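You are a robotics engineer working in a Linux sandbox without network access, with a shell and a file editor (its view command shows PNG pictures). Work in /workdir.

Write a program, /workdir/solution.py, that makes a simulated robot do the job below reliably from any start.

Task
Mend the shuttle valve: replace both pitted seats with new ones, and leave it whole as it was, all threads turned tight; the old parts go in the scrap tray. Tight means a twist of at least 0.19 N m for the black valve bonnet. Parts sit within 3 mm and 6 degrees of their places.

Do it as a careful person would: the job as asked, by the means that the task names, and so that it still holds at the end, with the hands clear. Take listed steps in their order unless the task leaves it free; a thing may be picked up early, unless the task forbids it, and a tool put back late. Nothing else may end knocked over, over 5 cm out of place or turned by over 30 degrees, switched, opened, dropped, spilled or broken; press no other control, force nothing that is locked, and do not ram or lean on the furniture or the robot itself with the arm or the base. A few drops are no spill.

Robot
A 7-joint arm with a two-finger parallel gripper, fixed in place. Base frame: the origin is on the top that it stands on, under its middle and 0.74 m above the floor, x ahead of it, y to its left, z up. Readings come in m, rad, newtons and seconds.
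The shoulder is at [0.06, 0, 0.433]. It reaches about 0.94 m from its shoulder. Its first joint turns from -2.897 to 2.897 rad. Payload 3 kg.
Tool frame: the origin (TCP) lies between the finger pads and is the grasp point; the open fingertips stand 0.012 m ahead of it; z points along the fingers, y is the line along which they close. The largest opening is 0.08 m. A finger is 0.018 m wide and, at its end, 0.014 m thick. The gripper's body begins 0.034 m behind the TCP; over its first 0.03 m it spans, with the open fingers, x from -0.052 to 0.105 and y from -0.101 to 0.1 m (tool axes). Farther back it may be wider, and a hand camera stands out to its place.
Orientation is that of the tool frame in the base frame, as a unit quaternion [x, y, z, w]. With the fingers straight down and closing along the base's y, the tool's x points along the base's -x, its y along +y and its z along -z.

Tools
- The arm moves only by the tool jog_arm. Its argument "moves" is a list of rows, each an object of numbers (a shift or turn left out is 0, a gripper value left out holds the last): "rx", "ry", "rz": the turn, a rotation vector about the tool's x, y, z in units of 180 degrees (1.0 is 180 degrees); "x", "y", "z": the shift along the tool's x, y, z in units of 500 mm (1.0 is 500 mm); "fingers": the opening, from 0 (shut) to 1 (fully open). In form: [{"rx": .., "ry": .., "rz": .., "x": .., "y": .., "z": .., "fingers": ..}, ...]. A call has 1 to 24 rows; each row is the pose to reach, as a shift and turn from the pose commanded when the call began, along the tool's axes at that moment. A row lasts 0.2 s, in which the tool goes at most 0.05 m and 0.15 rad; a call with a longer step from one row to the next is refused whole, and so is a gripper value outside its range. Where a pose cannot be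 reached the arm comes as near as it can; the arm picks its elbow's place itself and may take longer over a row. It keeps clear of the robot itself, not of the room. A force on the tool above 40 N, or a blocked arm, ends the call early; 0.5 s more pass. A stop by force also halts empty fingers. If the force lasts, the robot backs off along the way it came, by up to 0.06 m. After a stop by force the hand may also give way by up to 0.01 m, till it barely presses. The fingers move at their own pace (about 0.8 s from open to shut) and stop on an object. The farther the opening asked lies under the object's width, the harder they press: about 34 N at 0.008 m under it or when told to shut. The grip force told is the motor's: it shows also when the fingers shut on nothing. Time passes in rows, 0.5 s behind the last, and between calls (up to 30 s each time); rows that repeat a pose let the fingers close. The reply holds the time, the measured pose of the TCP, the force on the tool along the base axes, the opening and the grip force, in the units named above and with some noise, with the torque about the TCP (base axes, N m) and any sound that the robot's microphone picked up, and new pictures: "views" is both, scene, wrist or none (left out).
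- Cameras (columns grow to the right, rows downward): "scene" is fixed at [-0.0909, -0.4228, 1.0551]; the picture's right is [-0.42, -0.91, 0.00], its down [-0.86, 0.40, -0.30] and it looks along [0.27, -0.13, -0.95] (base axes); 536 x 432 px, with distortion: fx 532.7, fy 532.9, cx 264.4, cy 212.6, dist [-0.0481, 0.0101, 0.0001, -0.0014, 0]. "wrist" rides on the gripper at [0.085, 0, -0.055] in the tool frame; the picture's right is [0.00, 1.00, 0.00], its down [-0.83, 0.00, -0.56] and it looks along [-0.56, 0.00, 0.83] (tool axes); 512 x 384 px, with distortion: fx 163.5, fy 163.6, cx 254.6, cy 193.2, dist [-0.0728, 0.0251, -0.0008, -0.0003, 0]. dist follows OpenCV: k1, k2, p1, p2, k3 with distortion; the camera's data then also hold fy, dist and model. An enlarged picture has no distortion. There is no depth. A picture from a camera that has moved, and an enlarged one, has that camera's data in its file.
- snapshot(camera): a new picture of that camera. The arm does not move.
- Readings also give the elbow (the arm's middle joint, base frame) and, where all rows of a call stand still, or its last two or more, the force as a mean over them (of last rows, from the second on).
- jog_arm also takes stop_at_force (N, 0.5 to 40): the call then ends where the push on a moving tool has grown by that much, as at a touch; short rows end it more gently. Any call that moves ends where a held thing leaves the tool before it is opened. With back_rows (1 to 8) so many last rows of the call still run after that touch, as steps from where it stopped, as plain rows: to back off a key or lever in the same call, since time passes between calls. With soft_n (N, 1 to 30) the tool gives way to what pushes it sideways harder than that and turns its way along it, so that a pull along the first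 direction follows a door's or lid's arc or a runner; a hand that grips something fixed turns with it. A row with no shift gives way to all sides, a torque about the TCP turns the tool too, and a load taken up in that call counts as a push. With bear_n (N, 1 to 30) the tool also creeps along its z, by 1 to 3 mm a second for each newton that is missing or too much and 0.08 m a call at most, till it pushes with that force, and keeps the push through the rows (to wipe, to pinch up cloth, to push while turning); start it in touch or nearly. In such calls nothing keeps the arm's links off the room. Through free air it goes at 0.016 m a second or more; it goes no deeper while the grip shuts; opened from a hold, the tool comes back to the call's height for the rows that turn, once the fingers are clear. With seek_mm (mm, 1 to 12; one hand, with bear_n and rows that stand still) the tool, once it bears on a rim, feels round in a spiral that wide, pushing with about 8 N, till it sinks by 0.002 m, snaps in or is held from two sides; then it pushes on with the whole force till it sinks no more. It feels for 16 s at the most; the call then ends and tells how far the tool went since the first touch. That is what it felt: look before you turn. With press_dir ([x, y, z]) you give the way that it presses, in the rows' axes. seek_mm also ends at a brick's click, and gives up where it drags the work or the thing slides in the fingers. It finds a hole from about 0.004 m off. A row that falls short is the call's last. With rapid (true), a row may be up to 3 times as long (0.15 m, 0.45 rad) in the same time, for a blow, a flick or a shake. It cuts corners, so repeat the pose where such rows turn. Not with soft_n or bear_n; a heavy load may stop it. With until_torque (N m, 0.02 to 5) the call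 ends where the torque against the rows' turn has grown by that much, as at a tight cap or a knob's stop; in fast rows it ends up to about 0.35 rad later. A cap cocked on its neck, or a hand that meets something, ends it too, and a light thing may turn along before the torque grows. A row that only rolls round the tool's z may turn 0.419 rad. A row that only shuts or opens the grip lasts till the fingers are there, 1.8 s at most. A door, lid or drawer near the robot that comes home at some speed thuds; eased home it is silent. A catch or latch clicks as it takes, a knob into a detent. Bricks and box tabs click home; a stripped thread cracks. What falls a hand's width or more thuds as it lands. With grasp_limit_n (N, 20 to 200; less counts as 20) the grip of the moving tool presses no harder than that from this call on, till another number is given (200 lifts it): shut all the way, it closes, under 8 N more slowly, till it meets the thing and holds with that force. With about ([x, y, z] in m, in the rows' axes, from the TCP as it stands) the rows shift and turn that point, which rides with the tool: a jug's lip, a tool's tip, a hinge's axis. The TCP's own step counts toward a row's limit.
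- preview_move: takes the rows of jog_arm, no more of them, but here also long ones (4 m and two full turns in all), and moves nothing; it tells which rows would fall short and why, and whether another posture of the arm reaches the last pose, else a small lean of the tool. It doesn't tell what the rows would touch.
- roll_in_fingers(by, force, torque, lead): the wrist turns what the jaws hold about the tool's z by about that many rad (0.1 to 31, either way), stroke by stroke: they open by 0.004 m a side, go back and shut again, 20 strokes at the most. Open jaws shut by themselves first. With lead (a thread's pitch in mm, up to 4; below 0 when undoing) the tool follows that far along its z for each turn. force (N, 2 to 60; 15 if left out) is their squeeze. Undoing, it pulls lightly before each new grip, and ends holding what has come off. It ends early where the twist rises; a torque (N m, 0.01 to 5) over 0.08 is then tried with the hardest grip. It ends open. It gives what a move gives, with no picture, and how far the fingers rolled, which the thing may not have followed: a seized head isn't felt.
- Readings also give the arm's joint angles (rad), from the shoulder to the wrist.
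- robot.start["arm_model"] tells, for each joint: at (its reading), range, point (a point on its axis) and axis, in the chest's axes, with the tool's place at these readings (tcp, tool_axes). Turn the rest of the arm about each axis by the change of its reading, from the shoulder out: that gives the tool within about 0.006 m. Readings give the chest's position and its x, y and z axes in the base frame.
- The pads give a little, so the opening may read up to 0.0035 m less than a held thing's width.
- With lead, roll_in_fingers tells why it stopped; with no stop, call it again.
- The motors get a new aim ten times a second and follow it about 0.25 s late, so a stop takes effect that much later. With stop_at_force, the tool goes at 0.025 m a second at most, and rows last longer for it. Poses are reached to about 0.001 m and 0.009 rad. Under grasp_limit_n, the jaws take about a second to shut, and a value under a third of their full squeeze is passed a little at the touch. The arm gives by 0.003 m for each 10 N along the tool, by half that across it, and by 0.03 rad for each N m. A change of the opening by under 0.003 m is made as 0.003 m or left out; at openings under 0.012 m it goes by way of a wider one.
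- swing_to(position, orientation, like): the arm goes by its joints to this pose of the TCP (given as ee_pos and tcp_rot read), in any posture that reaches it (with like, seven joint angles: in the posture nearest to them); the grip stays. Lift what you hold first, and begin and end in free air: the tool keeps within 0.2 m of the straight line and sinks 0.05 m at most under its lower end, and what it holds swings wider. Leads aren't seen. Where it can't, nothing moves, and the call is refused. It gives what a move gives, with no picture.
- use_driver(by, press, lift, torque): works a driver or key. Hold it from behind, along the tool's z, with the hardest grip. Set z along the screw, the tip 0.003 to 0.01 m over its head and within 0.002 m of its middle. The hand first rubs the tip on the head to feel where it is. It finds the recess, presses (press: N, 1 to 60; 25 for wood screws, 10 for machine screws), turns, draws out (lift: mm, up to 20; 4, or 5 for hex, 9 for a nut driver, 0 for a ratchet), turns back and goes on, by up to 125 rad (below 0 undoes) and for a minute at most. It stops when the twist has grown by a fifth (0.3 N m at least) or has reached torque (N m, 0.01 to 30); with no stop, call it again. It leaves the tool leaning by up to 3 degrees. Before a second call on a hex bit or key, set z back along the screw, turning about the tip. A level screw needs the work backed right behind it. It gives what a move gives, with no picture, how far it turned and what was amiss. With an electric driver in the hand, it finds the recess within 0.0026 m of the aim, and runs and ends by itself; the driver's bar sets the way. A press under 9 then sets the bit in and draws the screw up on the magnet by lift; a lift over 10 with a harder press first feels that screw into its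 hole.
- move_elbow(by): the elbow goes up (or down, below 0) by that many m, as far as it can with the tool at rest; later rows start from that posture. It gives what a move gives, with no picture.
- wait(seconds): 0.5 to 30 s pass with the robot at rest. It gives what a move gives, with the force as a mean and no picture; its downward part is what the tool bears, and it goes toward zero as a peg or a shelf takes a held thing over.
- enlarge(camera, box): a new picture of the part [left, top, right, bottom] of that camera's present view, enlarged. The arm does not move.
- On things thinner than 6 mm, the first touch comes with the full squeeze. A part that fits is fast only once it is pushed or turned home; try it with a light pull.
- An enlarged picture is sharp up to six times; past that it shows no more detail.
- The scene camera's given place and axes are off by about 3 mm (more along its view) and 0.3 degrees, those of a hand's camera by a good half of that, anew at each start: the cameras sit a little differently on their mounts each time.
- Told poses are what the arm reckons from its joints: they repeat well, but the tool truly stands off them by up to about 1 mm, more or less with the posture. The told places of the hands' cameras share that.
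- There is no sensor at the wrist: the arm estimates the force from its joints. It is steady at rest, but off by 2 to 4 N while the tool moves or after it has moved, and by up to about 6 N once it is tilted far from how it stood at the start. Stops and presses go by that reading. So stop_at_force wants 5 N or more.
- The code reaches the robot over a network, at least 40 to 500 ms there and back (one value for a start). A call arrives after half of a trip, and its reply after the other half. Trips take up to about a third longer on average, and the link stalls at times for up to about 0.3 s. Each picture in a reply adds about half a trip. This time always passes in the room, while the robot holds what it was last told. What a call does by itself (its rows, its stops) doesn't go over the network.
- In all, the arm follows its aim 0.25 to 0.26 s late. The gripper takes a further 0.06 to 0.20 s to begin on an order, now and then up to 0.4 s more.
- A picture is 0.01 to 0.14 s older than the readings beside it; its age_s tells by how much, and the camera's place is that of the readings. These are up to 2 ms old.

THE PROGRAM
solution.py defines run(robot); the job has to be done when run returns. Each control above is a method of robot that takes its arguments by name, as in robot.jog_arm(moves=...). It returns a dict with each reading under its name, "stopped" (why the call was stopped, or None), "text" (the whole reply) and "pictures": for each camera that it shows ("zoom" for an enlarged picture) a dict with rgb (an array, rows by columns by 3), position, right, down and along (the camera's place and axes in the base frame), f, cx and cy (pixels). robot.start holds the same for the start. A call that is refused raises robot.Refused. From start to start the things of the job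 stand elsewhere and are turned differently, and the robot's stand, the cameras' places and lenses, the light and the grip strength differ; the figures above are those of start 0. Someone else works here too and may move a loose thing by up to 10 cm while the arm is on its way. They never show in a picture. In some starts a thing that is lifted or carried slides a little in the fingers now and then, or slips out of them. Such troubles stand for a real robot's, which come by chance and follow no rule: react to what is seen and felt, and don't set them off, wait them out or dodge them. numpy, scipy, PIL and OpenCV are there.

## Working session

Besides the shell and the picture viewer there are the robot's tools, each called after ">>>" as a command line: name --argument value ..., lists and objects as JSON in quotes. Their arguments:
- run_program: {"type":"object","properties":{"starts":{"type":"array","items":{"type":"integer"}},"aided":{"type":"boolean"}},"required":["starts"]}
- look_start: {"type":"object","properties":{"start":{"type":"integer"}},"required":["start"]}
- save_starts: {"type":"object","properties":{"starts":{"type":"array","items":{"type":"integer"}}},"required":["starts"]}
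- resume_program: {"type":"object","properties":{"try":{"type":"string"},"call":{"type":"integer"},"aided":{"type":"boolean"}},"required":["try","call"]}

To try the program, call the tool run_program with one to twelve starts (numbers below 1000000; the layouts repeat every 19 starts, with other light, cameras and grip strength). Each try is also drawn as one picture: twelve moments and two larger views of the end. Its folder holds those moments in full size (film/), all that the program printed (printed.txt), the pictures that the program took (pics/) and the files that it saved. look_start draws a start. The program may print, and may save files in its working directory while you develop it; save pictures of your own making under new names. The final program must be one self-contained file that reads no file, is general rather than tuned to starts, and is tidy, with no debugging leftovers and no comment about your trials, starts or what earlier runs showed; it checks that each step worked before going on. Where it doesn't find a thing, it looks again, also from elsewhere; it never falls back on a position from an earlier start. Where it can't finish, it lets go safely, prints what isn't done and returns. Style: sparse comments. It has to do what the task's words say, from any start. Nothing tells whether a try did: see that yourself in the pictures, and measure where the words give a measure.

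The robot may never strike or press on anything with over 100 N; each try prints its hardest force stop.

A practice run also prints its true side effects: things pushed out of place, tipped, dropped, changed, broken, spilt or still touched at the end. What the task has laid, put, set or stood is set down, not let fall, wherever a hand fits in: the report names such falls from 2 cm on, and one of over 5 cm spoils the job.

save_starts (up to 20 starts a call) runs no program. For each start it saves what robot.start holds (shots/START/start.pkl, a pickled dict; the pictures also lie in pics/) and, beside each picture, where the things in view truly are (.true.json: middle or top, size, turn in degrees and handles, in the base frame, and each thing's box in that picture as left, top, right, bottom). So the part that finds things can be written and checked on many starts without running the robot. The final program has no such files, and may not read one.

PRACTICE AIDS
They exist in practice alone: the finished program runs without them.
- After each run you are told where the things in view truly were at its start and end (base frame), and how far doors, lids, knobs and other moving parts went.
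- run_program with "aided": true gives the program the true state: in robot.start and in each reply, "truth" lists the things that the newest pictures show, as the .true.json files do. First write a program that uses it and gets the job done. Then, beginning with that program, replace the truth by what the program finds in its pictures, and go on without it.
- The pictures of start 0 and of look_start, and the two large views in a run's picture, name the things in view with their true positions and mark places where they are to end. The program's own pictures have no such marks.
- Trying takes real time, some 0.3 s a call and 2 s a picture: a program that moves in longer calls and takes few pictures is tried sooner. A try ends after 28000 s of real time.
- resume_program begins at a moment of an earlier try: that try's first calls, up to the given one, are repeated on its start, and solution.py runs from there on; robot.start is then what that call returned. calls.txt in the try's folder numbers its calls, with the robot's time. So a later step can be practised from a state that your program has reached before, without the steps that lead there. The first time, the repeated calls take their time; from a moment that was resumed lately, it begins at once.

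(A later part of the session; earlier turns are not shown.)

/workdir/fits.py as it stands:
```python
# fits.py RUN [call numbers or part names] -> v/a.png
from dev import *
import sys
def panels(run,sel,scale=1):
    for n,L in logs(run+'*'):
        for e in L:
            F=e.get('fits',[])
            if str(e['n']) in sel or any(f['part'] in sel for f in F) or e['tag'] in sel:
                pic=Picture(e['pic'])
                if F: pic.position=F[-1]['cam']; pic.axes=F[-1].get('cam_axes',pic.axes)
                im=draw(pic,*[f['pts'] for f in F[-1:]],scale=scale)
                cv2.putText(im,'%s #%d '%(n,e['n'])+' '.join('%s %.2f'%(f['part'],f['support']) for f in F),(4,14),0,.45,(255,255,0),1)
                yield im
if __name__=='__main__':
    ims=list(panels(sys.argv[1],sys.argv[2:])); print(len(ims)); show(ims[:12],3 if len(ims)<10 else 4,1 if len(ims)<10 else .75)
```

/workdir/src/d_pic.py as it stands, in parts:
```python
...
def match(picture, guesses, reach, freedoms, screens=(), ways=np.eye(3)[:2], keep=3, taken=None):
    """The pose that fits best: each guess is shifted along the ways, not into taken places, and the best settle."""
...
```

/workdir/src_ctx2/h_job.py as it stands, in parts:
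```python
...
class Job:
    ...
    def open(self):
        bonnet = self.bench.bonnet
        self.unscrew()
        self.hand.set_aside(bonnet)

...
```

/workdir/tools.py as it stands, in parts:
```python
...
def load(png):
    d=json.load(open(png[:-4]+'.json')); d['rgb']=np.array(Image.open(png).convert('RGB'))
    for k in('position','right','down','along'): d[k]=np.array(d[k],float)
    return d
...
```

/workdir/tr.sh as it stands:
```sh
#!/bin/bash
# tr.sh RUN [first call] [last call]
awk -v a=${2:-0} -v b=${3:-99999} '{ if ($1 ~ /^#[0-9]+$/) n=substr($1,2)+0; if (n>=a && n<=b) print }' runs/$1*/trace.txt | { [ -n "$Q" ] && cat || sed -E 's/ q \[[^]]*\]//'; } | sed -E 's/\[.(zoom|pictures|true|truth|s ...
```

```bash
cd /workdir; ./tr.sh 025_start18 220 264
```

```text
 #220 jog_a [0.1951,0.3607,0.1798] F [-0.8,1.7,0.0] g 0.0563  
 #221 swing [0.0405,0.3992,0.1783] F [0.3,0.3,0.6] g 0.0563  
 #222 wait [0.0407,0.3994,0.1781] F [0.3,0.4,1.3] g 0.0563  
 match BONNET sup 0.64 foot [40.1,400.4,-0.4] d [-0.5,0.6,-0.1] tilt 0.0 yaw -20.1 g/b 0.96 
 #224 jog_a [0.0402,0.4004,0.1226] F [-0.5,0.7,0.0] g 0.0563  
 match BONNET sup 0.67 foot [39.8,400.7,-0.5] d [-0.3,0.3,-0.1] tilt 0.0 yaw -20.2 g/b 0.95 
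 #226 jog_a [0.0399,0.4003,0.1123] F [0.5,0.5,1.6] g 0.0563  
 #227 jog_a [0.0399,0.4012,0.0676] F [-0.5,-0.5,-0.4] g 0.0563  
 #228 jog_a [0.04,0.4013,0.0676] F [-0.1,-0.3,-0.3] g 0.036  
 #229 jog_a [0.04,0.4005,0.0825] F [-1.5,-0.2,-3.5] g 0.036  
 #230 jog_a [0.0399,0.4005,0.1464] F [-1.4,0.4,-1.6] g 0.0 stopped in row 6: the held thing left the tool; the commande 
 #231 wait [0.0399,0.4005,0.1464] F [-2.3,0.1,-2.0] g 0.0  
!! pick a part slipped out of the fingers
== withdraw
 #232 jog_a [0.0398,0.4004,0.2004] F [-0.6,0.2,1.3] g 0.0  
== doubt 
== search bonnet
 #233 jog_a [0.0399,0.4006,0.2003] F [-0.7,0.2,1.4] g 0.08  
 #234 swing [0.0395,0.4004,0.3397] F [-0.8,0.1,-0.9] g 0.08  
 #235 wait [0.0395,0.4002,0.3394] F [-0.8,0.0,-0.9] g 0.08  
 match BONNET sup 0.51 foot [74.2,356.6,18.1] d [41.3,9.2,0.4] tilt 87.1 yaw 27.4 g/b 0.94 ANY
 match BONNET sup 0.50 foot [74.2,355.4,19.8] d [-0.0,-0.6,1.0] tilt 85.7 yaw 28.0 g/b 0.94 
 #238 swing [0.0794,0.4106,0.2119] F [-1.3,2.3,0.0] g 0.08  
 #239 swing [0.1156,0.3777,0.13] F [-1.6,0.9,1.2] g 0.08  
 #240 wait [0.1155,0.3776,0.13] F [-1.7,1.0,1.3] g 0.08  
 match BONNET sup 0.58 foot [74.2,357.3,18.1] d [0.8,0.7,-0.7] tilt 88.6 yaw 26.2 g/b 0.94 ANY
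 match BONNET sup 0.59 foot [74.2,358.1,16.6] d [0.2,1.5,-2.6] tilt 87.8 yaw 25.8 g/b 0.94 
== pick bonnet 
 #242 jog_a [0.1155,0.3776,0.13] F [-1.7,1.0,1.2] g 0.0609  
 #243 swing [0.1154,0.3766,0.1321] F [-0.4,0.3,-2.7] g 0.0609  
 #244 wait [0.1153,0.3766,0.132] F [-0.5,0.1,-2.7] g 0.0609  
 match BONNET sup 0.63 foot [75.7,357.1,17.6] d [1.2,2.0,-3.7] tilt 89.6 yaw 27.6 g/b 0.94 
 #246 jog_a [0.1166,0.3786,0.0712] F [1.2,1.0,-0.5] g 0.0609  
 match BONNET sup 0.56 foot [76.0,357.4,17.2] d [0.3,0.3,-0.3] tilt 89.4 yaw 27.6 g/b 0.94 
 #248 jog_a [0.1174,0.3784,0.0616] F [-1.0,0.6,0.1] g 0.0609  
 #249 jog_a [0.1173,0.3793,0.0177] F [-0.1,-0.3,0.0] g 0.0609  
 #250 jog_a [0.1174,0.3791,0.0177] F [-0.4,-0.9,-0.6] g 0.0336  
 #251 jog_a [0.1174,0.3791,0.0177] F [0.2,-0.6,-0.9] g 0.0615  
 #252 jog_a [0.1175,0.3791,0.132] F [0.0,0.0,0.0] g 0.0615  
== search bonnet
 #253 jog_a [0.1175,0.3793,0.1319] F [-0.2,-0.3,0.0] g 0.0795  
 #254 swing [0.0697,0.4144,0.1961] F [-1.8,-0.8,-0.3] g 0.0795  
 #255 swing [0.1188,0.3964,0.3401] F [-3.4,0.3,1.5] g 0.0795  
 #256 wait [0.1185,0.3965,0.3399] F [-3.4,0.4,1.7] g 0.0795  
 match BONNET sup 0.35 foot [175.0,413.0,80.3] d [-22.2,6.1,-2.1] tilt 95.5 yaw -92.3 g/b 1.01 ANY
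 match BONNET sup 0.39 foot [180.4,413.3,81.6] d [5.5,0.5,-0.6] tilt 97.8 yaw -92.1 g/b 1.01 
 match BONNET sup 0.62 foot [75.7,357.1,19.5] d [42.6,7.1,-1.0] tilt 90.7 yaw 27.8 g/b 0.94 ANY
 match BONNET sup 0.61 foot [75.7,357.2,19.1] d [-0.0,0.2,-0.8] tilt 90.5 yaw 27.8 g/b 0.94 
 #260 swing [0.1228,0.4076,0.2133] F [-1.8,-0.8,0.8] g 0.0795  
 #261 swing [0.1165,0.3782,0.1297] F [-0.8,1.9,0.3] g 0.0795  
 #262 wait [0.1169,0.3787,0.1302] F [-1.4,1.5,0.2] g 0.0795  
 match BONNET sup 0.57 foot [74.1,357.7,17.9] d [-0.9,-0.6,-1.0] tilt 88.6 yaw 26.1 g/b 0.94 ANY
 match BONNET sup 0.58 foot [74.2,357.0,18.6] d [0.1,0.8,-1.7] tilt 89.0 yaw 26.7 g/b 0.94 
== pick bonnet 
 #264 jog_a [0.1169,0.3786,0.1302] F [-1.3,1.6,0.2] g 0.0615  
```

```bash
cd /workdir; ./tr.sh 025_start13 70 190 | grep -v "^ match.*ANY" | cut -c1-140
```

```text
 #70 jog_a [0.1523,-0.2869,0.1276] F [0.3,-0.2,1.2] g 0.0359  
 #71 jog_a [0.1519,-0.2864,0.1277] F [2.0,-0.6,-0.6] g 0.0359  
 #72 jog_a [0.152,-0.2862,0.1278] F [2.2,-1.9,-0.4] g 0.0359 stopped in row 1: the force on the tool changed by as much a 
 #73 jog_a [0.152,-0.2861,0.1279] F [1.4,-2.2,0.0] g 0.0359  
 #74 jog_a [0.152,-0.2868,0.1277] F [-0.1,-1.8,-0.3] g 0.0359  
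 #75 jog_a [0.1525,-0.2866,0.1277] F [0.9,2.4,4.5] g 0.0359  
 #76 jog_a [0.1526,-0.2868,0.1283] F [1.3,-0.2,0.4] g 0.0359 stopped in row 1: the force on the tool changed by as much a 
 #77 jog_a [0.1522,-0.2866,0.1276] F [1.0,-2.3,-1.4] g 0.0359  
 #78 jog_a [0.1517,-0.2867,0.1272] F [-0.2,-2.5,0.5] g 0.0359  
 #79 jog_a [0.1521,-0.2869,0.1271] F [0.9,-1.9,-0.1] g 0.0359  
 #80 jog_a [0.1521,-0.2868,0.1276] F [1.6,-2.7,-0.9] g 0.0359 stopped in row 1: the force on the tool changed by as much a 
 #81 jog_a [0.1521,-0.2872,0.1277] F [0.9,-2.4,0.8] g 0.0359  
 #82 jog_a [0.1519,-0.287,0.1272] F [-0.6,-0.3,0.2] g 0.0427 stopped in row 1: the force on the tool passed its limit at  
!! unscrew the fingers do not hold the bonnet
== withdraw
 #83 jog_a [0.1519,-0.2869,0.127] F [-0.4,-0.3,-0.2] g 0.057  
 #84 jog_a [0.1522,-0.2875,0.1998] F [0.5,-0.6,-1.2] g 0.057  
== doubt 
 #85 swing [0.1816,-0.3808,0.34] F [1.2,-1.2,-1.2] g 0.057  
 #86 wait [0.1816,-0.3808,0.3401] F [1.2,-1.2,-1.4] g 0.057  
 match BONNET sup 0.50 foot [151.9,-285.8,54.0] d [0.2,1.0,0.1] tilt 0.0 yaw 135.4 g/b 0.95 
== reach 
 #89 jog_a [0.1816,-0.3808,0.3401] F [1.2,-1.2,-1.4] g 0.057  
 #90 swing [0.0867,-0.3812,0.3078] F [1.2,-1.2,0.3] g 0.057  
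 REFUSED swing_to it found no way there; nothing moved
 #91 jog_a [0.0868,-0.3702,0.2858] F [0.5,-1.1,-0.6] g 0.057  
 #92 jog_a [0.0985,-0.3522,0.2602] F [1.5,-1.5,-0.5] g 0.057  
 #93 jog_a [0.1205,-0.3247,0.233] F [-0.3,-0.8,-0.5] g 0.057  
 #94 jog_a [0.1512,-0.2867,0.2063] F [1.1,-0.8,-1.1] g 0.057  
 #95 wait [0.1511,-0.287,0.2065] F [1.1,-0.9,-0.8] g 0.057  
 match BONNET sup 0.35 foot [154.8,-289.1,53.9] d [3.0,-2.3,0.1] tilt 0.0 yaw 135.0 g/b 0.95 
== search bonnet
 #97 jog_a [0.151,-0.287,0.2065] F [0.8,-1.7,0.7] g 0.0799  
 #98 swing [0.1821,-0.3809,0.3404] F [0.2,-0.4,-0.2] g 0.0799  
 #99 wait [0.1819,-0.3809,0.3403] F [0.2,-0.4,-0.2] g 0.0799  
 match BONNET sup 0.67 foot [151.7,-285.8,56.8] d [-0.0,-0.0,-0.0] tilt 0.0 yaw 15.2 g/b 0.96 
 #102 swing [0.1517,-0.2859,0.23] F [0.3,-1.5,1.3] g 0.0799  
 #103 wait [0.1516,-0.2859,0.2298] F [0.7,-1.9,0.7] g 0.0799  
 match BONNET sup 0.67 foot [152.1,-286.4,59.6] d [0.0,-0.0,0.1] tilt 0.0 yaw 14.9 g/b 0.95 
== reach 
 #105 jog_a [0.1516,-0.2859,0.2298] F [0.7,-1.9,0.7] g 0.0559  
 #106 swing [0.1608,-0.3129,0.2985] F [0.8,-1.8,0.9] g 0.0559  
 #107 swing [0.1579,-0.3155,0.2973] F [0.9,-1.7,-0.2] g 0.0559  
 REFUSED swing_to it found no way there; nothing moved
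 #108 jog_a [0.1566,-0.3116,0.2822] F [0.0,-1.1,-0.6] g 0.0559  
 #109 jog_a [0.1553,-0.3066,0.2625] F [0.4,-1.3,0.5] g 0.0559  
 #110 jog_a [0.1545,-0.2983,0.2397] F [-0.1,-0.8,1.1] g 0.0559  
 #111 jog_a [0.1517,-0.2862,0.2126] F [0.0,-0.1,0.1] g 0.0559  
 #112 wait [0.1517,-0.2861,0.2128] F [0.0,-0.1,0.0] g 0.0559  
 match BONNET sup 0.59 foot [152.0,-286.8,59.7] d [-0.1,-0.4,0.0] tilt 0.0 yaw 15.3 g/b 0.96 
 #114 jog_a [0.1521,-0.2862,0.1783] F [1.0,-0.3,0.5] g 0.0559  
 match BONNET sup 0.63 foot [151.9,-286.7,59.7] d [-0.1,0.1,0.1] tilt 0.0 yaw 15.4 g/b 0.95 
 #116 jog_a [0.152,-0.2861,0.1781] F [0.9,-0.3,0.5] g 0.0559  
 #117 jog_a [0.1517,-0.2867,0.1274] F [0.1,-1.9,0.9] g 0.0559  
== unscrew
 #118 jog_a [0.1518,-0.2866,0.1274] F [-0.3,-0.5,2.8] g 0.0359  
 #119 jog_a [0.1524,-0.2865,0.1277] F [0.2,-1.0,0.4] g 0.0359  
 #120 jog_a [0.1518,-0.2865,0.1291] F [0.1,-0.2,1.6] g 0.0359  
 #121 jog_a [0.1522,-0.286,0.1292] F [-0.4,-1.5,-0.9] g 0.0359  
 #122 jog_a [0.1515,-0.2862,0.1296] F [-0.8,1.5,9.6] g 0.0359  
 #123 jog_a [0.1518,-0.2862,0.1296] F [0.5,-0.4,-1.0] g 0.0359  
 #124 jog_a [0.1518,-0.2868,0.1292] F [0.9,-2.8,-0.9] g 0.0359  
 #125 jog_a [0.1523,-0.286,0.1292] F [2.0,-1.4,3.4] g 0.0359  
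 #126 jog_a [0.1516,-0.2867,0.1294] F [0.6,-1.1,1.0] g 0.0359  
 #127 jog_a [0.1518,-0.2869,0.1314] F [1.7,-1.0,0.5] g 0.0359  
 #128 jog_a [0.1515,-0.2868,0.1309] F [0.9,-0.8,1.5] g 0.0359  
 #129 jog_a [0.1521,-0.2865,0.1311] F [1.3,0.2,-0.5] g 0.0359  
 #130 jog_a [0.1515,-0.2867,0.1316] F [1.5,0.6,7.6] g 0.0359  
 #131 jog_a [0.1523,-0.2866,0.1315] F [0.5,-2.2,-0.1] g 0.0359  
 #132 jog_a [0.1515,-0.2865,0.131] F [-0.5,-1.1,-1.3] g 0.0359  
 #133 jog_a [0.1519,-0.2865,0.1315] F [0.3,-1.8,0.3] g 0.0359  
 #134 jog_a [0.1517,-0.2864,0.1317] F [0.3,0.9,2.3] g 0.0359  
 #135 jog_a [0.1524,-0.2862,0.1317] F [1.4,-0.2,-0.6] g 0.0359  
 #136 jog_a [0.1519,-0.2868,0.1319] F [-1.1,0.5,1.8] g 0.0359  
 #137 jog_a [0.1523,-0.2865,0.1323] F [-0.5,-0.6,-0.7] g 0.0359  
 #138 jog_a [0.1521,-0.2865,0.1327] F [0.9,-1.7,-0.2] g 0.0359  
 #139 jog_a [0.1521,-0.2863,0.1327] F [1.5,-0.9,-0.8] g 0.0359  
 #140 jog_a [0.1518,-0.2863,0.1327] F [-0.8,-1.5,-0.7] g 0.0359  
 #141 jog_a [0.1521,-0.2866,0.1335] F [-0.3,-1.4,-0.4] g 0.0359  
 #142 jog_a [0.1518,-0.2866,0.1335] F [0.8,-0.4,0.6] g 0.0359  
 #143 jog_a [0.1521,-0.2864,0.1335] F [-0.4,-1.1,-0.2] g 0.0359  
 #144 jog_a [0.1518,-0.287,0.1416] F [0.4,-1.6,-3.6] g 0.0359  
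 #145 jog_a [0.1522,-0.2865,0.1578] F [0.4,-1.7,-3.7] g 0.0359  
 #146 jog_a [0.1523,-0.2863,0.2067] F [-0.1,-1.6,-3.2] g 0.0359  
== set_aside bonnet
 #147 swing [0.3398,-0.4701,0.1778] F [-0.2,-0.8,-4.5] g 0.0356  
 #148 wait [0.3399,-0.4701,0.1775] F [0.3,-1.0,-4.3] g 0.0356  
== is_bare 
 -> False
 #150 swing [0.2698,-0.4904,0.1783] F [0.7,-1.8,-3.8] g 0.0356  
 #151 wait [0.27,-0.4903,0.1781] F [0.3,-1.5,-4.2] g 0.0356  
== is_bare 
 -> False
 #153 swing [0.3701,-0.5997,0.1774] F [0.8,-0.9,-2.7] g 0.0356  
 #154 wait [0.3698,-0.5997,0.1776] F [0.5,-0.8,-2.9] g 0.0356  
== is_bare 
 -> False
!! set_aside there is no free place for the bonnet
== withdraw
 #156 jog_a [0.3696,-0.5998,0.2428] F [0.7,-0.7,-3.7] g 0.0356  
== set_aside bonnet
 #157 swing [0.3407,-0.4702,0.1778] F [1.5,-1.7,-3.1] g 0.0356  
 #158 wait [0.3396,-0.4703,0.1781] F [0.6,-1.1,-4.3] g 0.0356  
== is_bare 
 -> False
 #160 swing [0.2705,-0.4903,0.1777] F [0.8,-1.2,-2.8] g 0.0356  
 #161 wait [0.2699,-0.4904,0.1778] F [0.4,-1.7,-3.0] g 0.0356  
== is_bare 
 -> False
 #163 swing [0.3698,-0.6002,0.178] F [0.3,-1.1,-3.2] g 0.0356  
 #164 wait [0.3697,-0.6002,0.1783] F [0.3,-1.1,-3.2] g 0.0356  
== is_bare 
 -> False
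!! set_aside there is no free place for the bonnet
 #166 jog_a [0.3696,-0.6002,0.1307] F [1.4,-2.4,-2.2] g 0.0356  
 #167 jog_a [0.3698,-0.5999,0.0836] F [0.4,-1.0,-2.7] g 0.0356  
 #168 jog_a [0.37,-0.6002,0.077] F [-0.1,-1.0,-3.2] g 0.0356 stopped in row 6: the force on the tool changed by as much a 
 #169 wait [0.37,-0.6003,0.077] F [0.0,-1.0,-3.6] g 0.0356  
 #170 jog_a [0.37,-0.6004,0.0772] F [-0.2,-1.1,-0.9] g 0.0497  
 #171 jog_a [0.3699,-0.6004,0.2005] F [1.0,-1.5,0.0] g 0.0497  
== doubt 
== search bonnet
 #172 jog_a [0.37,-0.6003,0.1995] F [0.6,-1.7,0.4] g 0.0797  
 #173 swing [0.1822,-0.3806,0.3397] F [0.7,-2.0,-1.3] g 0.0797  
 #174 wait [0.1822,-0.3808,0.3397] F [0.8,-2.0,-1.2] g 0.0797  
 match BONNET sup 0.36 foot [142.5,-262.5,77.9] d [0.1,-0.0,-0.3] tilt 90.2 yaw -45.8 g/b 1.00 
 match BONNET sup 0.26 foot [185.9,-321.8,0.0] d [1.2,-0.1,0.0] tilt 0.0 yaw 24.8 g/b 0.99 
 match BONNET sup 0.37 foot [155.4,-214.4,20.3] d [0.2,-0.1,0.2] tilt 89.7 yaw -136.3 g/b 0.97 
 match BONNET sup 0.38 foot [226.9,-284.8,22.9] d [0.2,0.3,-0.2] tilt 94.3 yaw -135.4 g/b 0.96 
 match BONNET sup 0.38 foot [129.5,-257.7,116.6] d [0.1,-0.1,1.3] tilt 90.3 yaw -45.4 g/b 1.00 
 match BONNET sup 0.67 foot [368.4,-599.1,-0.1] d [0.1,-0.0,-0.1] tilt 0.0 yaw 50.3 g/b 0.93 
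 #182 swing [0.3686,-0.5995,0.173] F [0.3,-2.2,0.3] g 0.0797  
 #183 wait [0.3686,-0.5991,0.1731] F [0.0,-1.8,0.3] g 0.0797  
 match BONNET sup 0.66 foot [369.9,-600.1,-0.1] d [0.1,-0.1,-0.1] tilt 0.0 yaw 49.9 g/b 0.95 
 #185 swing [0.1832,-0.3807,0.3407] F [1.9,-1.2,-0.7] g 0.0797  
 #186 wait [0.1833,-0.3808,0.3404] F [1.6,-1.1,-0.9] g 0.0797  
 match SEAT sup 0.52 foot [152.6,-286.9,93.0] d [0.4,-1.0,-0.0] tilt 0.0 yaw 0.0 g/b 1.62 
== pick old upper seat 
 #189 jog_a [0.1833,-0.3808,0.3404] F [1.7,-1.1,-0.9] g 0.0437  
 #190 swing [0.1001,-0.393,0.2733] F [0.6,-2.4,-0.3] g 0.0437  
 REFUSED swing_to it found no way there; nothing moved
```

```bash
cd /workdir; ./tr.sh 025_start13 28 72 | cut -c1-130; grep -E "^  #(72|82) " runs/025_start13/trace.txt | cut -c1-400; grep -n "^82\b" runs/025_start13/calls.txt | cut -c1-600; cat f2.py
```

```text
 #28 wait [0.2863,-0.4061,0.3394] F [2.3,-1.3,-0.8] g 0.0799  
 match SEAT sup 0.58 foot [322.6,-551.5,-0.8] d [1.6,1.2,-4.4] tilt 3.0 yaw -0.0 g/b 0.96 ANY
 match SEAT sup 0.59 foot [323.6,-550.7,-0.0] d [0.7,-0.0,-0.0] tilt 0.0 yaw -0.0 g/b 0.96 
 #31 swing [0.3232,-0.5509,0.1298] F [-0.1,-1.8,0.3] g 0.0799  
 #32 wait [0.3234,-0.5508,0.13] F [-0.1,-1.8,0.3] g 0.0799  
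 match SEAT sup 0.75 foot [323.8,-551.7,-1.2] d [0.2,-1.0,-4.7] tilt 0.2 yaw 0.0 g/b 0.96 ANY
 match SEAT sup 0.73 foot [323.6,-551.4,-0.2] d [0.1,-0.2,-0.2] tilt 0.0 yaw 0.0 g/b 0.96 
== reach 
 #34 jog_a [0.3234,-0.5508,0.13] F [-0.1,-1.8,0.2] g 0.0559  
 #35 swing [0.1463,-0.498,0.2937] F [0.9,-1.4,-1.1] g 0.0559  
 REFUSED swing_to it found no way there; nothing moved
 #36 jog_a [0.1217,-0.4599,0.2935] F [0.9,-2.9,-0.6] g 0.0559  
 #37 jog_a [0.112,-0.4128,0.2733] F [0.6,-0.7,-0.6] g 0.0559  
 #38 jog_a [0.1227,-0.356,0.2409] F [-1.2,-2.0,-0.7] g 0.0559  
 #39 jog_a [0.1525,-0.2852,0.2067] F [-1.1,-3.1,0.4] g 0.0559  
 #40 wait [0.1523,-0.2855,0.2069] F [-1.1,-3.1,0.5] g 0.0559  
 match BONNET sup 0.61 foot [152.2,-286.5,53.8] d [0.0,-0.6,0.0] tilt 0.0 yaw 135.1 g/b 0.96 
 #42 jog_a [0.1519,-0.2854,0.1717] F [-0.8,-2.3,0.1] g 0.0559  
 match BONNET sup 0.63 foot [151.8,-286.8,53.8] d [-0.5,-0.3,-0.0] tilt 0.0 yaw 135.2 g/b 0.95 
 #44 jog_a [0.1523,-0.2866,0.1717] F [0.0,-2.0,1.0] g 0.0559  
 #45 jog_a [0.1519,-0.2863,0.1216] F [0.5,-2.6,0.3] g 0.0559  
== unscrew
 #46 jog_a [0.152,-0.2862,0.1216] F [2.1,-7.2,-13.9] g 0.0359  
 #47 jog_a [0.1523,-0.2863,0.1221] F [-0.7,-5.2,-2.7] g 0.0359  
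 #48 jog_a [0.1519,-0.2861,0.1224] F [-1.7,5.9,23.7] g 0.0359  
 #49 jog_a [0.1521,-0.2865,0.1229] F [7.3,4.3,10.6] g 0.0359  
 #50 jog_a [0.1524,-0.2868,0.1226] F [0.7,3.5,15.4] g 0.0359  
 #51 jog_a [0.1524,-0.2858,0.1232] F [5.8,8.5,14.5] g 0.0359  
 #52 jog_a [0.1524,-0.2866,0.1234] F [-0.2,5.7,17.1] g 0.0359  
 #53 jog_a [0.1525,-0.2861,0.1239] F [-2.7,-4.7,-8.0] g 0.0359  
 #54 jog_a [0.1523,-0.2865,0.1239] F [-1.4,6.1,21.9] g 0.0359  
 #55 jog_a [0.1522,-0.2861,0.1242] F [2.9,1.7,6.1] g 0.0359  
 #56 jog_a [0.1521,-0.2864,0.1239] F [2.2,-0.9,0.2] g 0.0359  
 #57 jog_a [0.1523,-0.286,0.1243] F [-6.3,-3.7,-4.9] g 0.0359  
 #58 jog_a [0.1524,-0.2866,0.1252] F [3.2,-6.7,-11.1] g 0.0359  
 #59 jog_a [0.1525,-0.2861,0.1256] F [0.0,1.3,-0.5] g 0.0359  
 #60 jog_a [0.1521,-0.2863,0.1256] F [1.0,-6.6,-4.6] g 0.0359  
 #61 jog_a [0.1523,-0.2866,0.1259] F [-1.4,-2.2,0.2] g 0.0359  
 #62 jog_a [0.1522,-0.2866,0.1258] F [-1.1,2.5,10.3] g 0.0359  
 #63 jog_a [0.1523,-0.2863,0.1262] F [0.1,0.1,-0.5] g 0.0359  
 #64 jog_a [0.152,-0.2864,0.1263] F [4.8,-6.1,-12.7] g 0.0359  
 #65 jog_a [0.1523,-0.2864,0.1269] F [-2.3,-3.8,-1.7] g 0.0359  
 #66 jog_a [0.1521,-0.2864,0.1268] F [3.9,-3.5,-6.4] g 0.0359  
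 #67 jog_a [0.1523,-0.2863,0.1273] F [-1.6,-3.8,-0.1] g 0.0359  
 #68 jog_a [0.1521,-0.2866,0.1273] F [-2.4,2.7,9.6] g 0.0359  
 #69 jog_a [0.1524,-0.2862,0.1277] F [1.4,-1.0,-0.1] g 0.0359  
 #70 jog_a [0.1523,-0.2869,0.1276] F [0.3,-0.2,1.2] g 0.0359  
 #71 jog_a [0.1519,-0.2864,0.1277] F [2.0,-0.6,-0.6] g 0.0359  
 #72 jog_a [0.152,-0.2862,0.1278] F [2.2,-1.9,-0.4] g 0.0359 stopped in row 1: the force on the tool changed by as much a 
  #72 jog_a t 159.3 [0.152, -0.2862, 0.1278] F [2.2, -1.9, -0.4] Mz -0.15 g 0.0359 q [-1.24, 0.23, 0.11, 2.95, 0.48, -0.05, -2.93] stopped in row 1: the force on the tool changed by as much a 
  #82 jog_a t 179.9 [0.1519, -0.287, 0.1272] F [-0.6, -0.3, 0.2] Mz -0.12 g 0.0427 q [-1.23, 0.23, 0.07, 2.96, 0.34, -0.04, -2.82] stopped in row 1: the force on the tool passed its limit at  
82:82 179.9 s jog_arm
import sys; sys.path.insert(0,'.')
from fits import *
ims=[]
for a in sys.argv[1:]:
    r,c=a.split(':'); ims+=list(panels(r,c.split(',')))
show(ims,3 if len(ims)<10 else 4,1 if len(ims)<10 else .75)
```

```bash
cd /workdir; cat > st.py <<'E'
import re,sys,glob,numpy as np
for d in sorted(sum((glob.glob('runs/'+p+'*') for p in sys.argv[1:]),[])):
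    sec=None; F={'unscrew':[], 'screw_down':[]}; q=None; pos=None; stops=[]
    for l in open(d+'/trace.txt'):
        if l.startswith('== '): sec=l.split()[1]
        m=re.match(r'\s+#(\d+) \w+ t [\d.]+ (\[.*?\]) F (\[.*?\]) Mz (\S+) g (\S+) q (\[.*?\])(.*)',l)
        if m and sec in F:
            F[sec].append(eval(m[3])); 
            if sec=='unscrew' and q is None: q=eval(m[6]); pos=eval(m[2])
            if 'stopped' in m[7]: stops.append(m[1])
    if q: print(d[5:], 'r %.2f'%np.hypot(pos[0]-.06,pos[1]),'q2 q4 q6',q[1],q[3],q[5],*[(k[:3],len(v),np.abs(v).max(0).round().tolist()) for k,v in F.items() if v],stops)
E
python st.py 020 021 024 025
```

```text
020_start0 r 0.70 q2 q4 q6 0.89 1.55 0.71 ('uns', 29, [2.0, 4.0, 4.0]) ('scr', 55, [3.0, 6.0, 4.0]) []
021_start1 r 0.72 q2 q4 q6 0.95 1.44 0.76 ('uns', 29, [3.0, 4.0, 5.0]) ('scr', 55, [2.0, 3.0, 5.0]) []
021_start2 r 0.61 q2 q4 q6 0.69 1.94 0.51 ('uns', 29, [5.0, 4.0, 4.0]) ('scr', 55, [3.0, 4.0, 6.0]) []
021_start3 r 0.70 q2 q4 q6 0.89 1.55 0.7 ('uns', 29, [5.0, 5.0, 5.0]) ('scr', 55, [5.0, 7.0, 6.0]) []
021_start4 r 0.36 q2 q4 q6 0.3 2.8 0.03 ('uns', 29, [3.0, 2.0, 5.0]) ('scr', 55, [4.0, 3.0, 6.0]) []
021_start5 r 0.38 q2 q4 q6 0.33 2.72 0.08 ('uns', 29, [2.0, 2.0, 4.0]) ('scr', 55, [5.0, 6.0, 2.0]) []
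021_start6 r 0.35 q2 q4 q6 0.3 2.81 0.03 ('uns', 29, [4.0, 6.0, 5.0]) ('scr', 55, [2.0, 4.0, 6.0]) []
021_start7 r 0.35 q2 q4 q6 0.3 2.82 0.02 ('uns', 29, [5.0, 5.0, 4.0]) ('scr', 55, [4.0, 4.0, 6.0]) []
021_start8 r 0.36 q2 q4 q6 0.3 2.8 0.04 ('uns', 29, [7.0, 6.0, 7.0]) ('scr', 55, [3.0, 5.0, 5.0]) []
021_start9 r 0.35 q2 q4 q6 0.3 2.82 0.02 ('uns', 29, [4.0, 4.0, 4.0]) []
024_start10 r 0.70 q2 q4 q6 0.88 1.56 0.7 ('uns', 29, [3.0, 6.0, 4.0]) ('scr', 55, [5.0, 6.0, 2.0]) []
024_start9 r 0.35 q2 q4 q6 0.3 2.82 0.03 ('uns', 29, [2.0, 2.0, 5.0]) ('scr', 55, [2.0, 3.0, 4.0]) []
025_start11 r 0.32 q2 q4 q6 0.31 2.8 0.06 ('uns', 29, [3.0, 6.0, 13.0]) ('scr', 55, [5.0, 4.0, 10.0]) []
025_start12 r 0.69 q2 q4 q6 0.88 1.56 0.7 ('uns', 29, [2.0, 5.0, 5.0]) ('scr', 68, [3.0, 9.0, 3.0]) []
025_start13 r 0.30 q2 q4 q6 0.3 2.83 0.07 ('uns', 66, [7.0, 8.0, 24.0]) ('scr', 55, [3.0, 9.0, 14.0]) ['72', '76', '80', '82']
025_start14 r 0.71 q2 q4 q6 0.94 1.46 0.75 ('uns', 29, [3.0, 5.0, 6.0]) ('scr', 55, [3.0, 5.0, 6.0]) []
025_start15 r 0.65 q2 q4 q6 0.77 1.79 0.59 ('uns', 29, [4.0, 5.0, 4.0]) ('scr', 55, [8.0, 3.0, 2.0]) []
025_start16 r 0.37 q2 q4 q6 0.32 2.76 0.06 ('uns', 29, [7.0, 6.0, 6.0]) ('scr', 55, [6.0, 4.0, 6.0]) []
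025_start17 r 0.70 q2 q4 q6 0.88 1.56 0.7 ('uns', 29, [3.0, 6.0, 4.0]) ('scr', 55, [3.0, 2.0, 2.0]) []
025_start18 r 0.38 q2 q4 q6 0.34 2.72 0.09 ('uns', 29, [4.0, 5.0, 6.0]) []
```

```bash
cd /workdir; export OMP_NUM_THREADS=1 OPENBLAS_NUM_THREADS=1; python - <<'E'
import pickle,cv2,numpy as np
L=pickle.load(open('runs/025_start13/log.pkl','rb'))
ims=[cv2.imdecode(e['pic']['rgb'],1)[...,::-1] for e in L if e['n'] in (149,152,155)]
L=pickle.load(open('runs/025_start18/log.pkl','rb'))
ims+=[cv2.imdecode(e['pic']['rgb'],1)[...,::-1] for e in L if e['n'] in (241,245,247)]
ims=[cv2.resize(i,(512,384)) for i in ims]
cv2.imwrite('v/a.png',np.vstack([np.hstack(ims[:3]),np.hstack(ims[3:])]))
E
```

```text
(no output)
```

View /workdir/v/a.png

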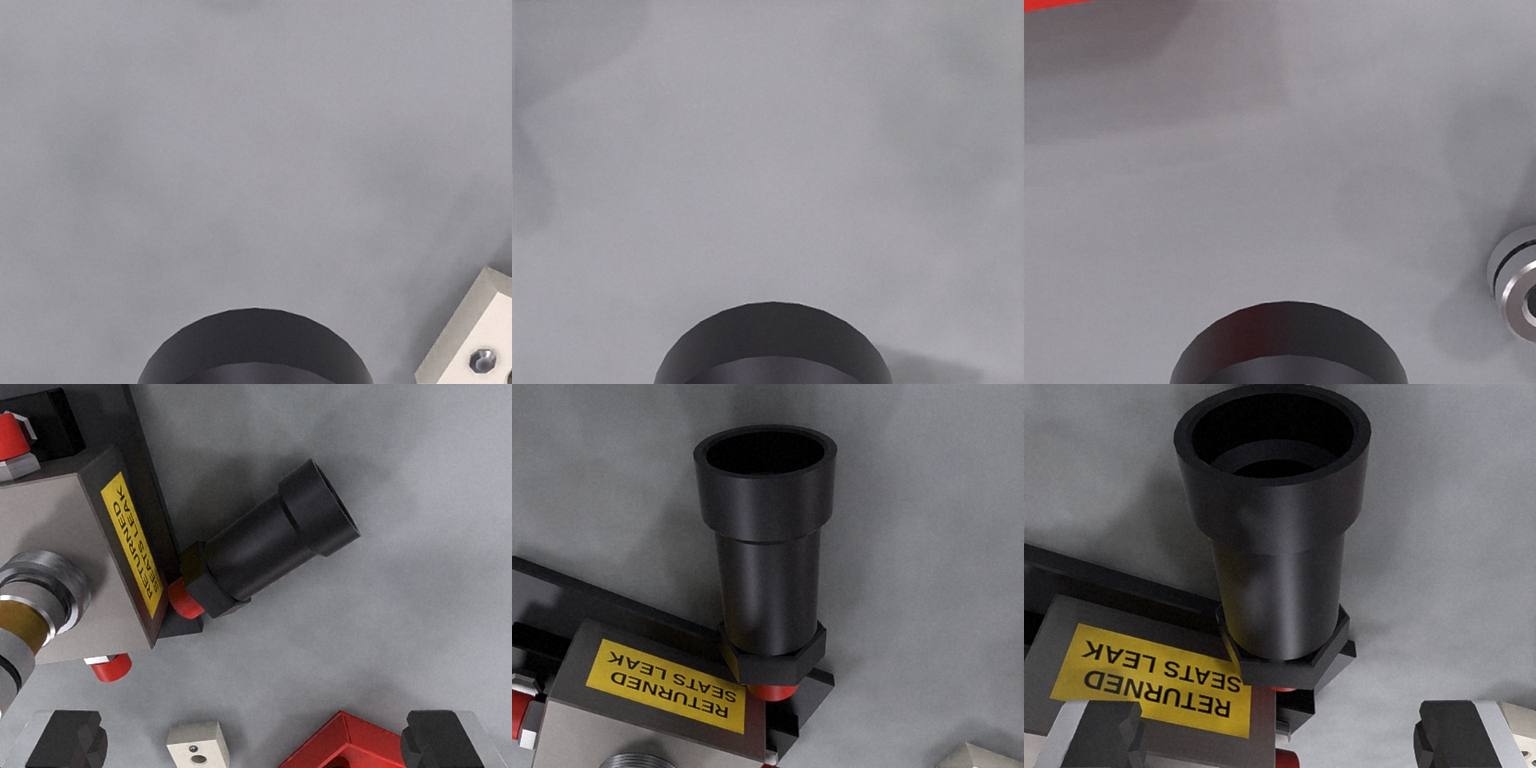

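```bash
cd /workdir; for s in 13 11; do echo S$s; ./tr.sh 025_start$s 186 | grep -E "stopped|^== (pick|insert|lower|discard|screw)" | cut -c1-110; done; grep -c REFUSED runs/02[45]*/trace.txt
```

```text
S13
== pick old upper seat 
== discard old upper seat
== lower  
== pick shuttle 
== insert shuttle 
== lower  
== pick old lower seat 
== discard old lower seat
== lower  
== pick new lower seat 
== insert new lower seat 
== lower  
== pick shuttle 
== insert shuttle 
== lower  
== pick new upper seat 
== insert new upper seat 
== lower  
== pick bonnet 
== insert bonnet 
== lower  
== screw_down
S11
== pick shuttle 
== insert shuttle 
== lower  
 #209 jog_a [0.1456,0.3108,0.1063] F [0.2,0.1,2.1] g 0.0088 stopped in row 4: the force on the tool changed by
== pick new upper seat 
== pick new upper seat 
== insert new upper seat 
== lower  
 #251 jog_a [0.1455,0.3118,0.1078] F [-0.6,0.6,2.5] g 0.0233 stopped in row 4: the force on the tool changed b
== pick bonnet 
== insert bonnet 
== lower  
== screw_down
runs/024_start10/trace.txt:0
runs/024_start9/trace.txt:0
runs/025_start11/trace.txt:3
runs/025_start12/trace.txt:0
runs/025_start13/trace.txt:6
runs/025_start14/trace.txt:0
runs/025_start15/trace.txt:0
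runs/025_start16/trace.txt:0
runs/025_start17/trace.txt:0
runs/025_start18/trace.txt:0
```

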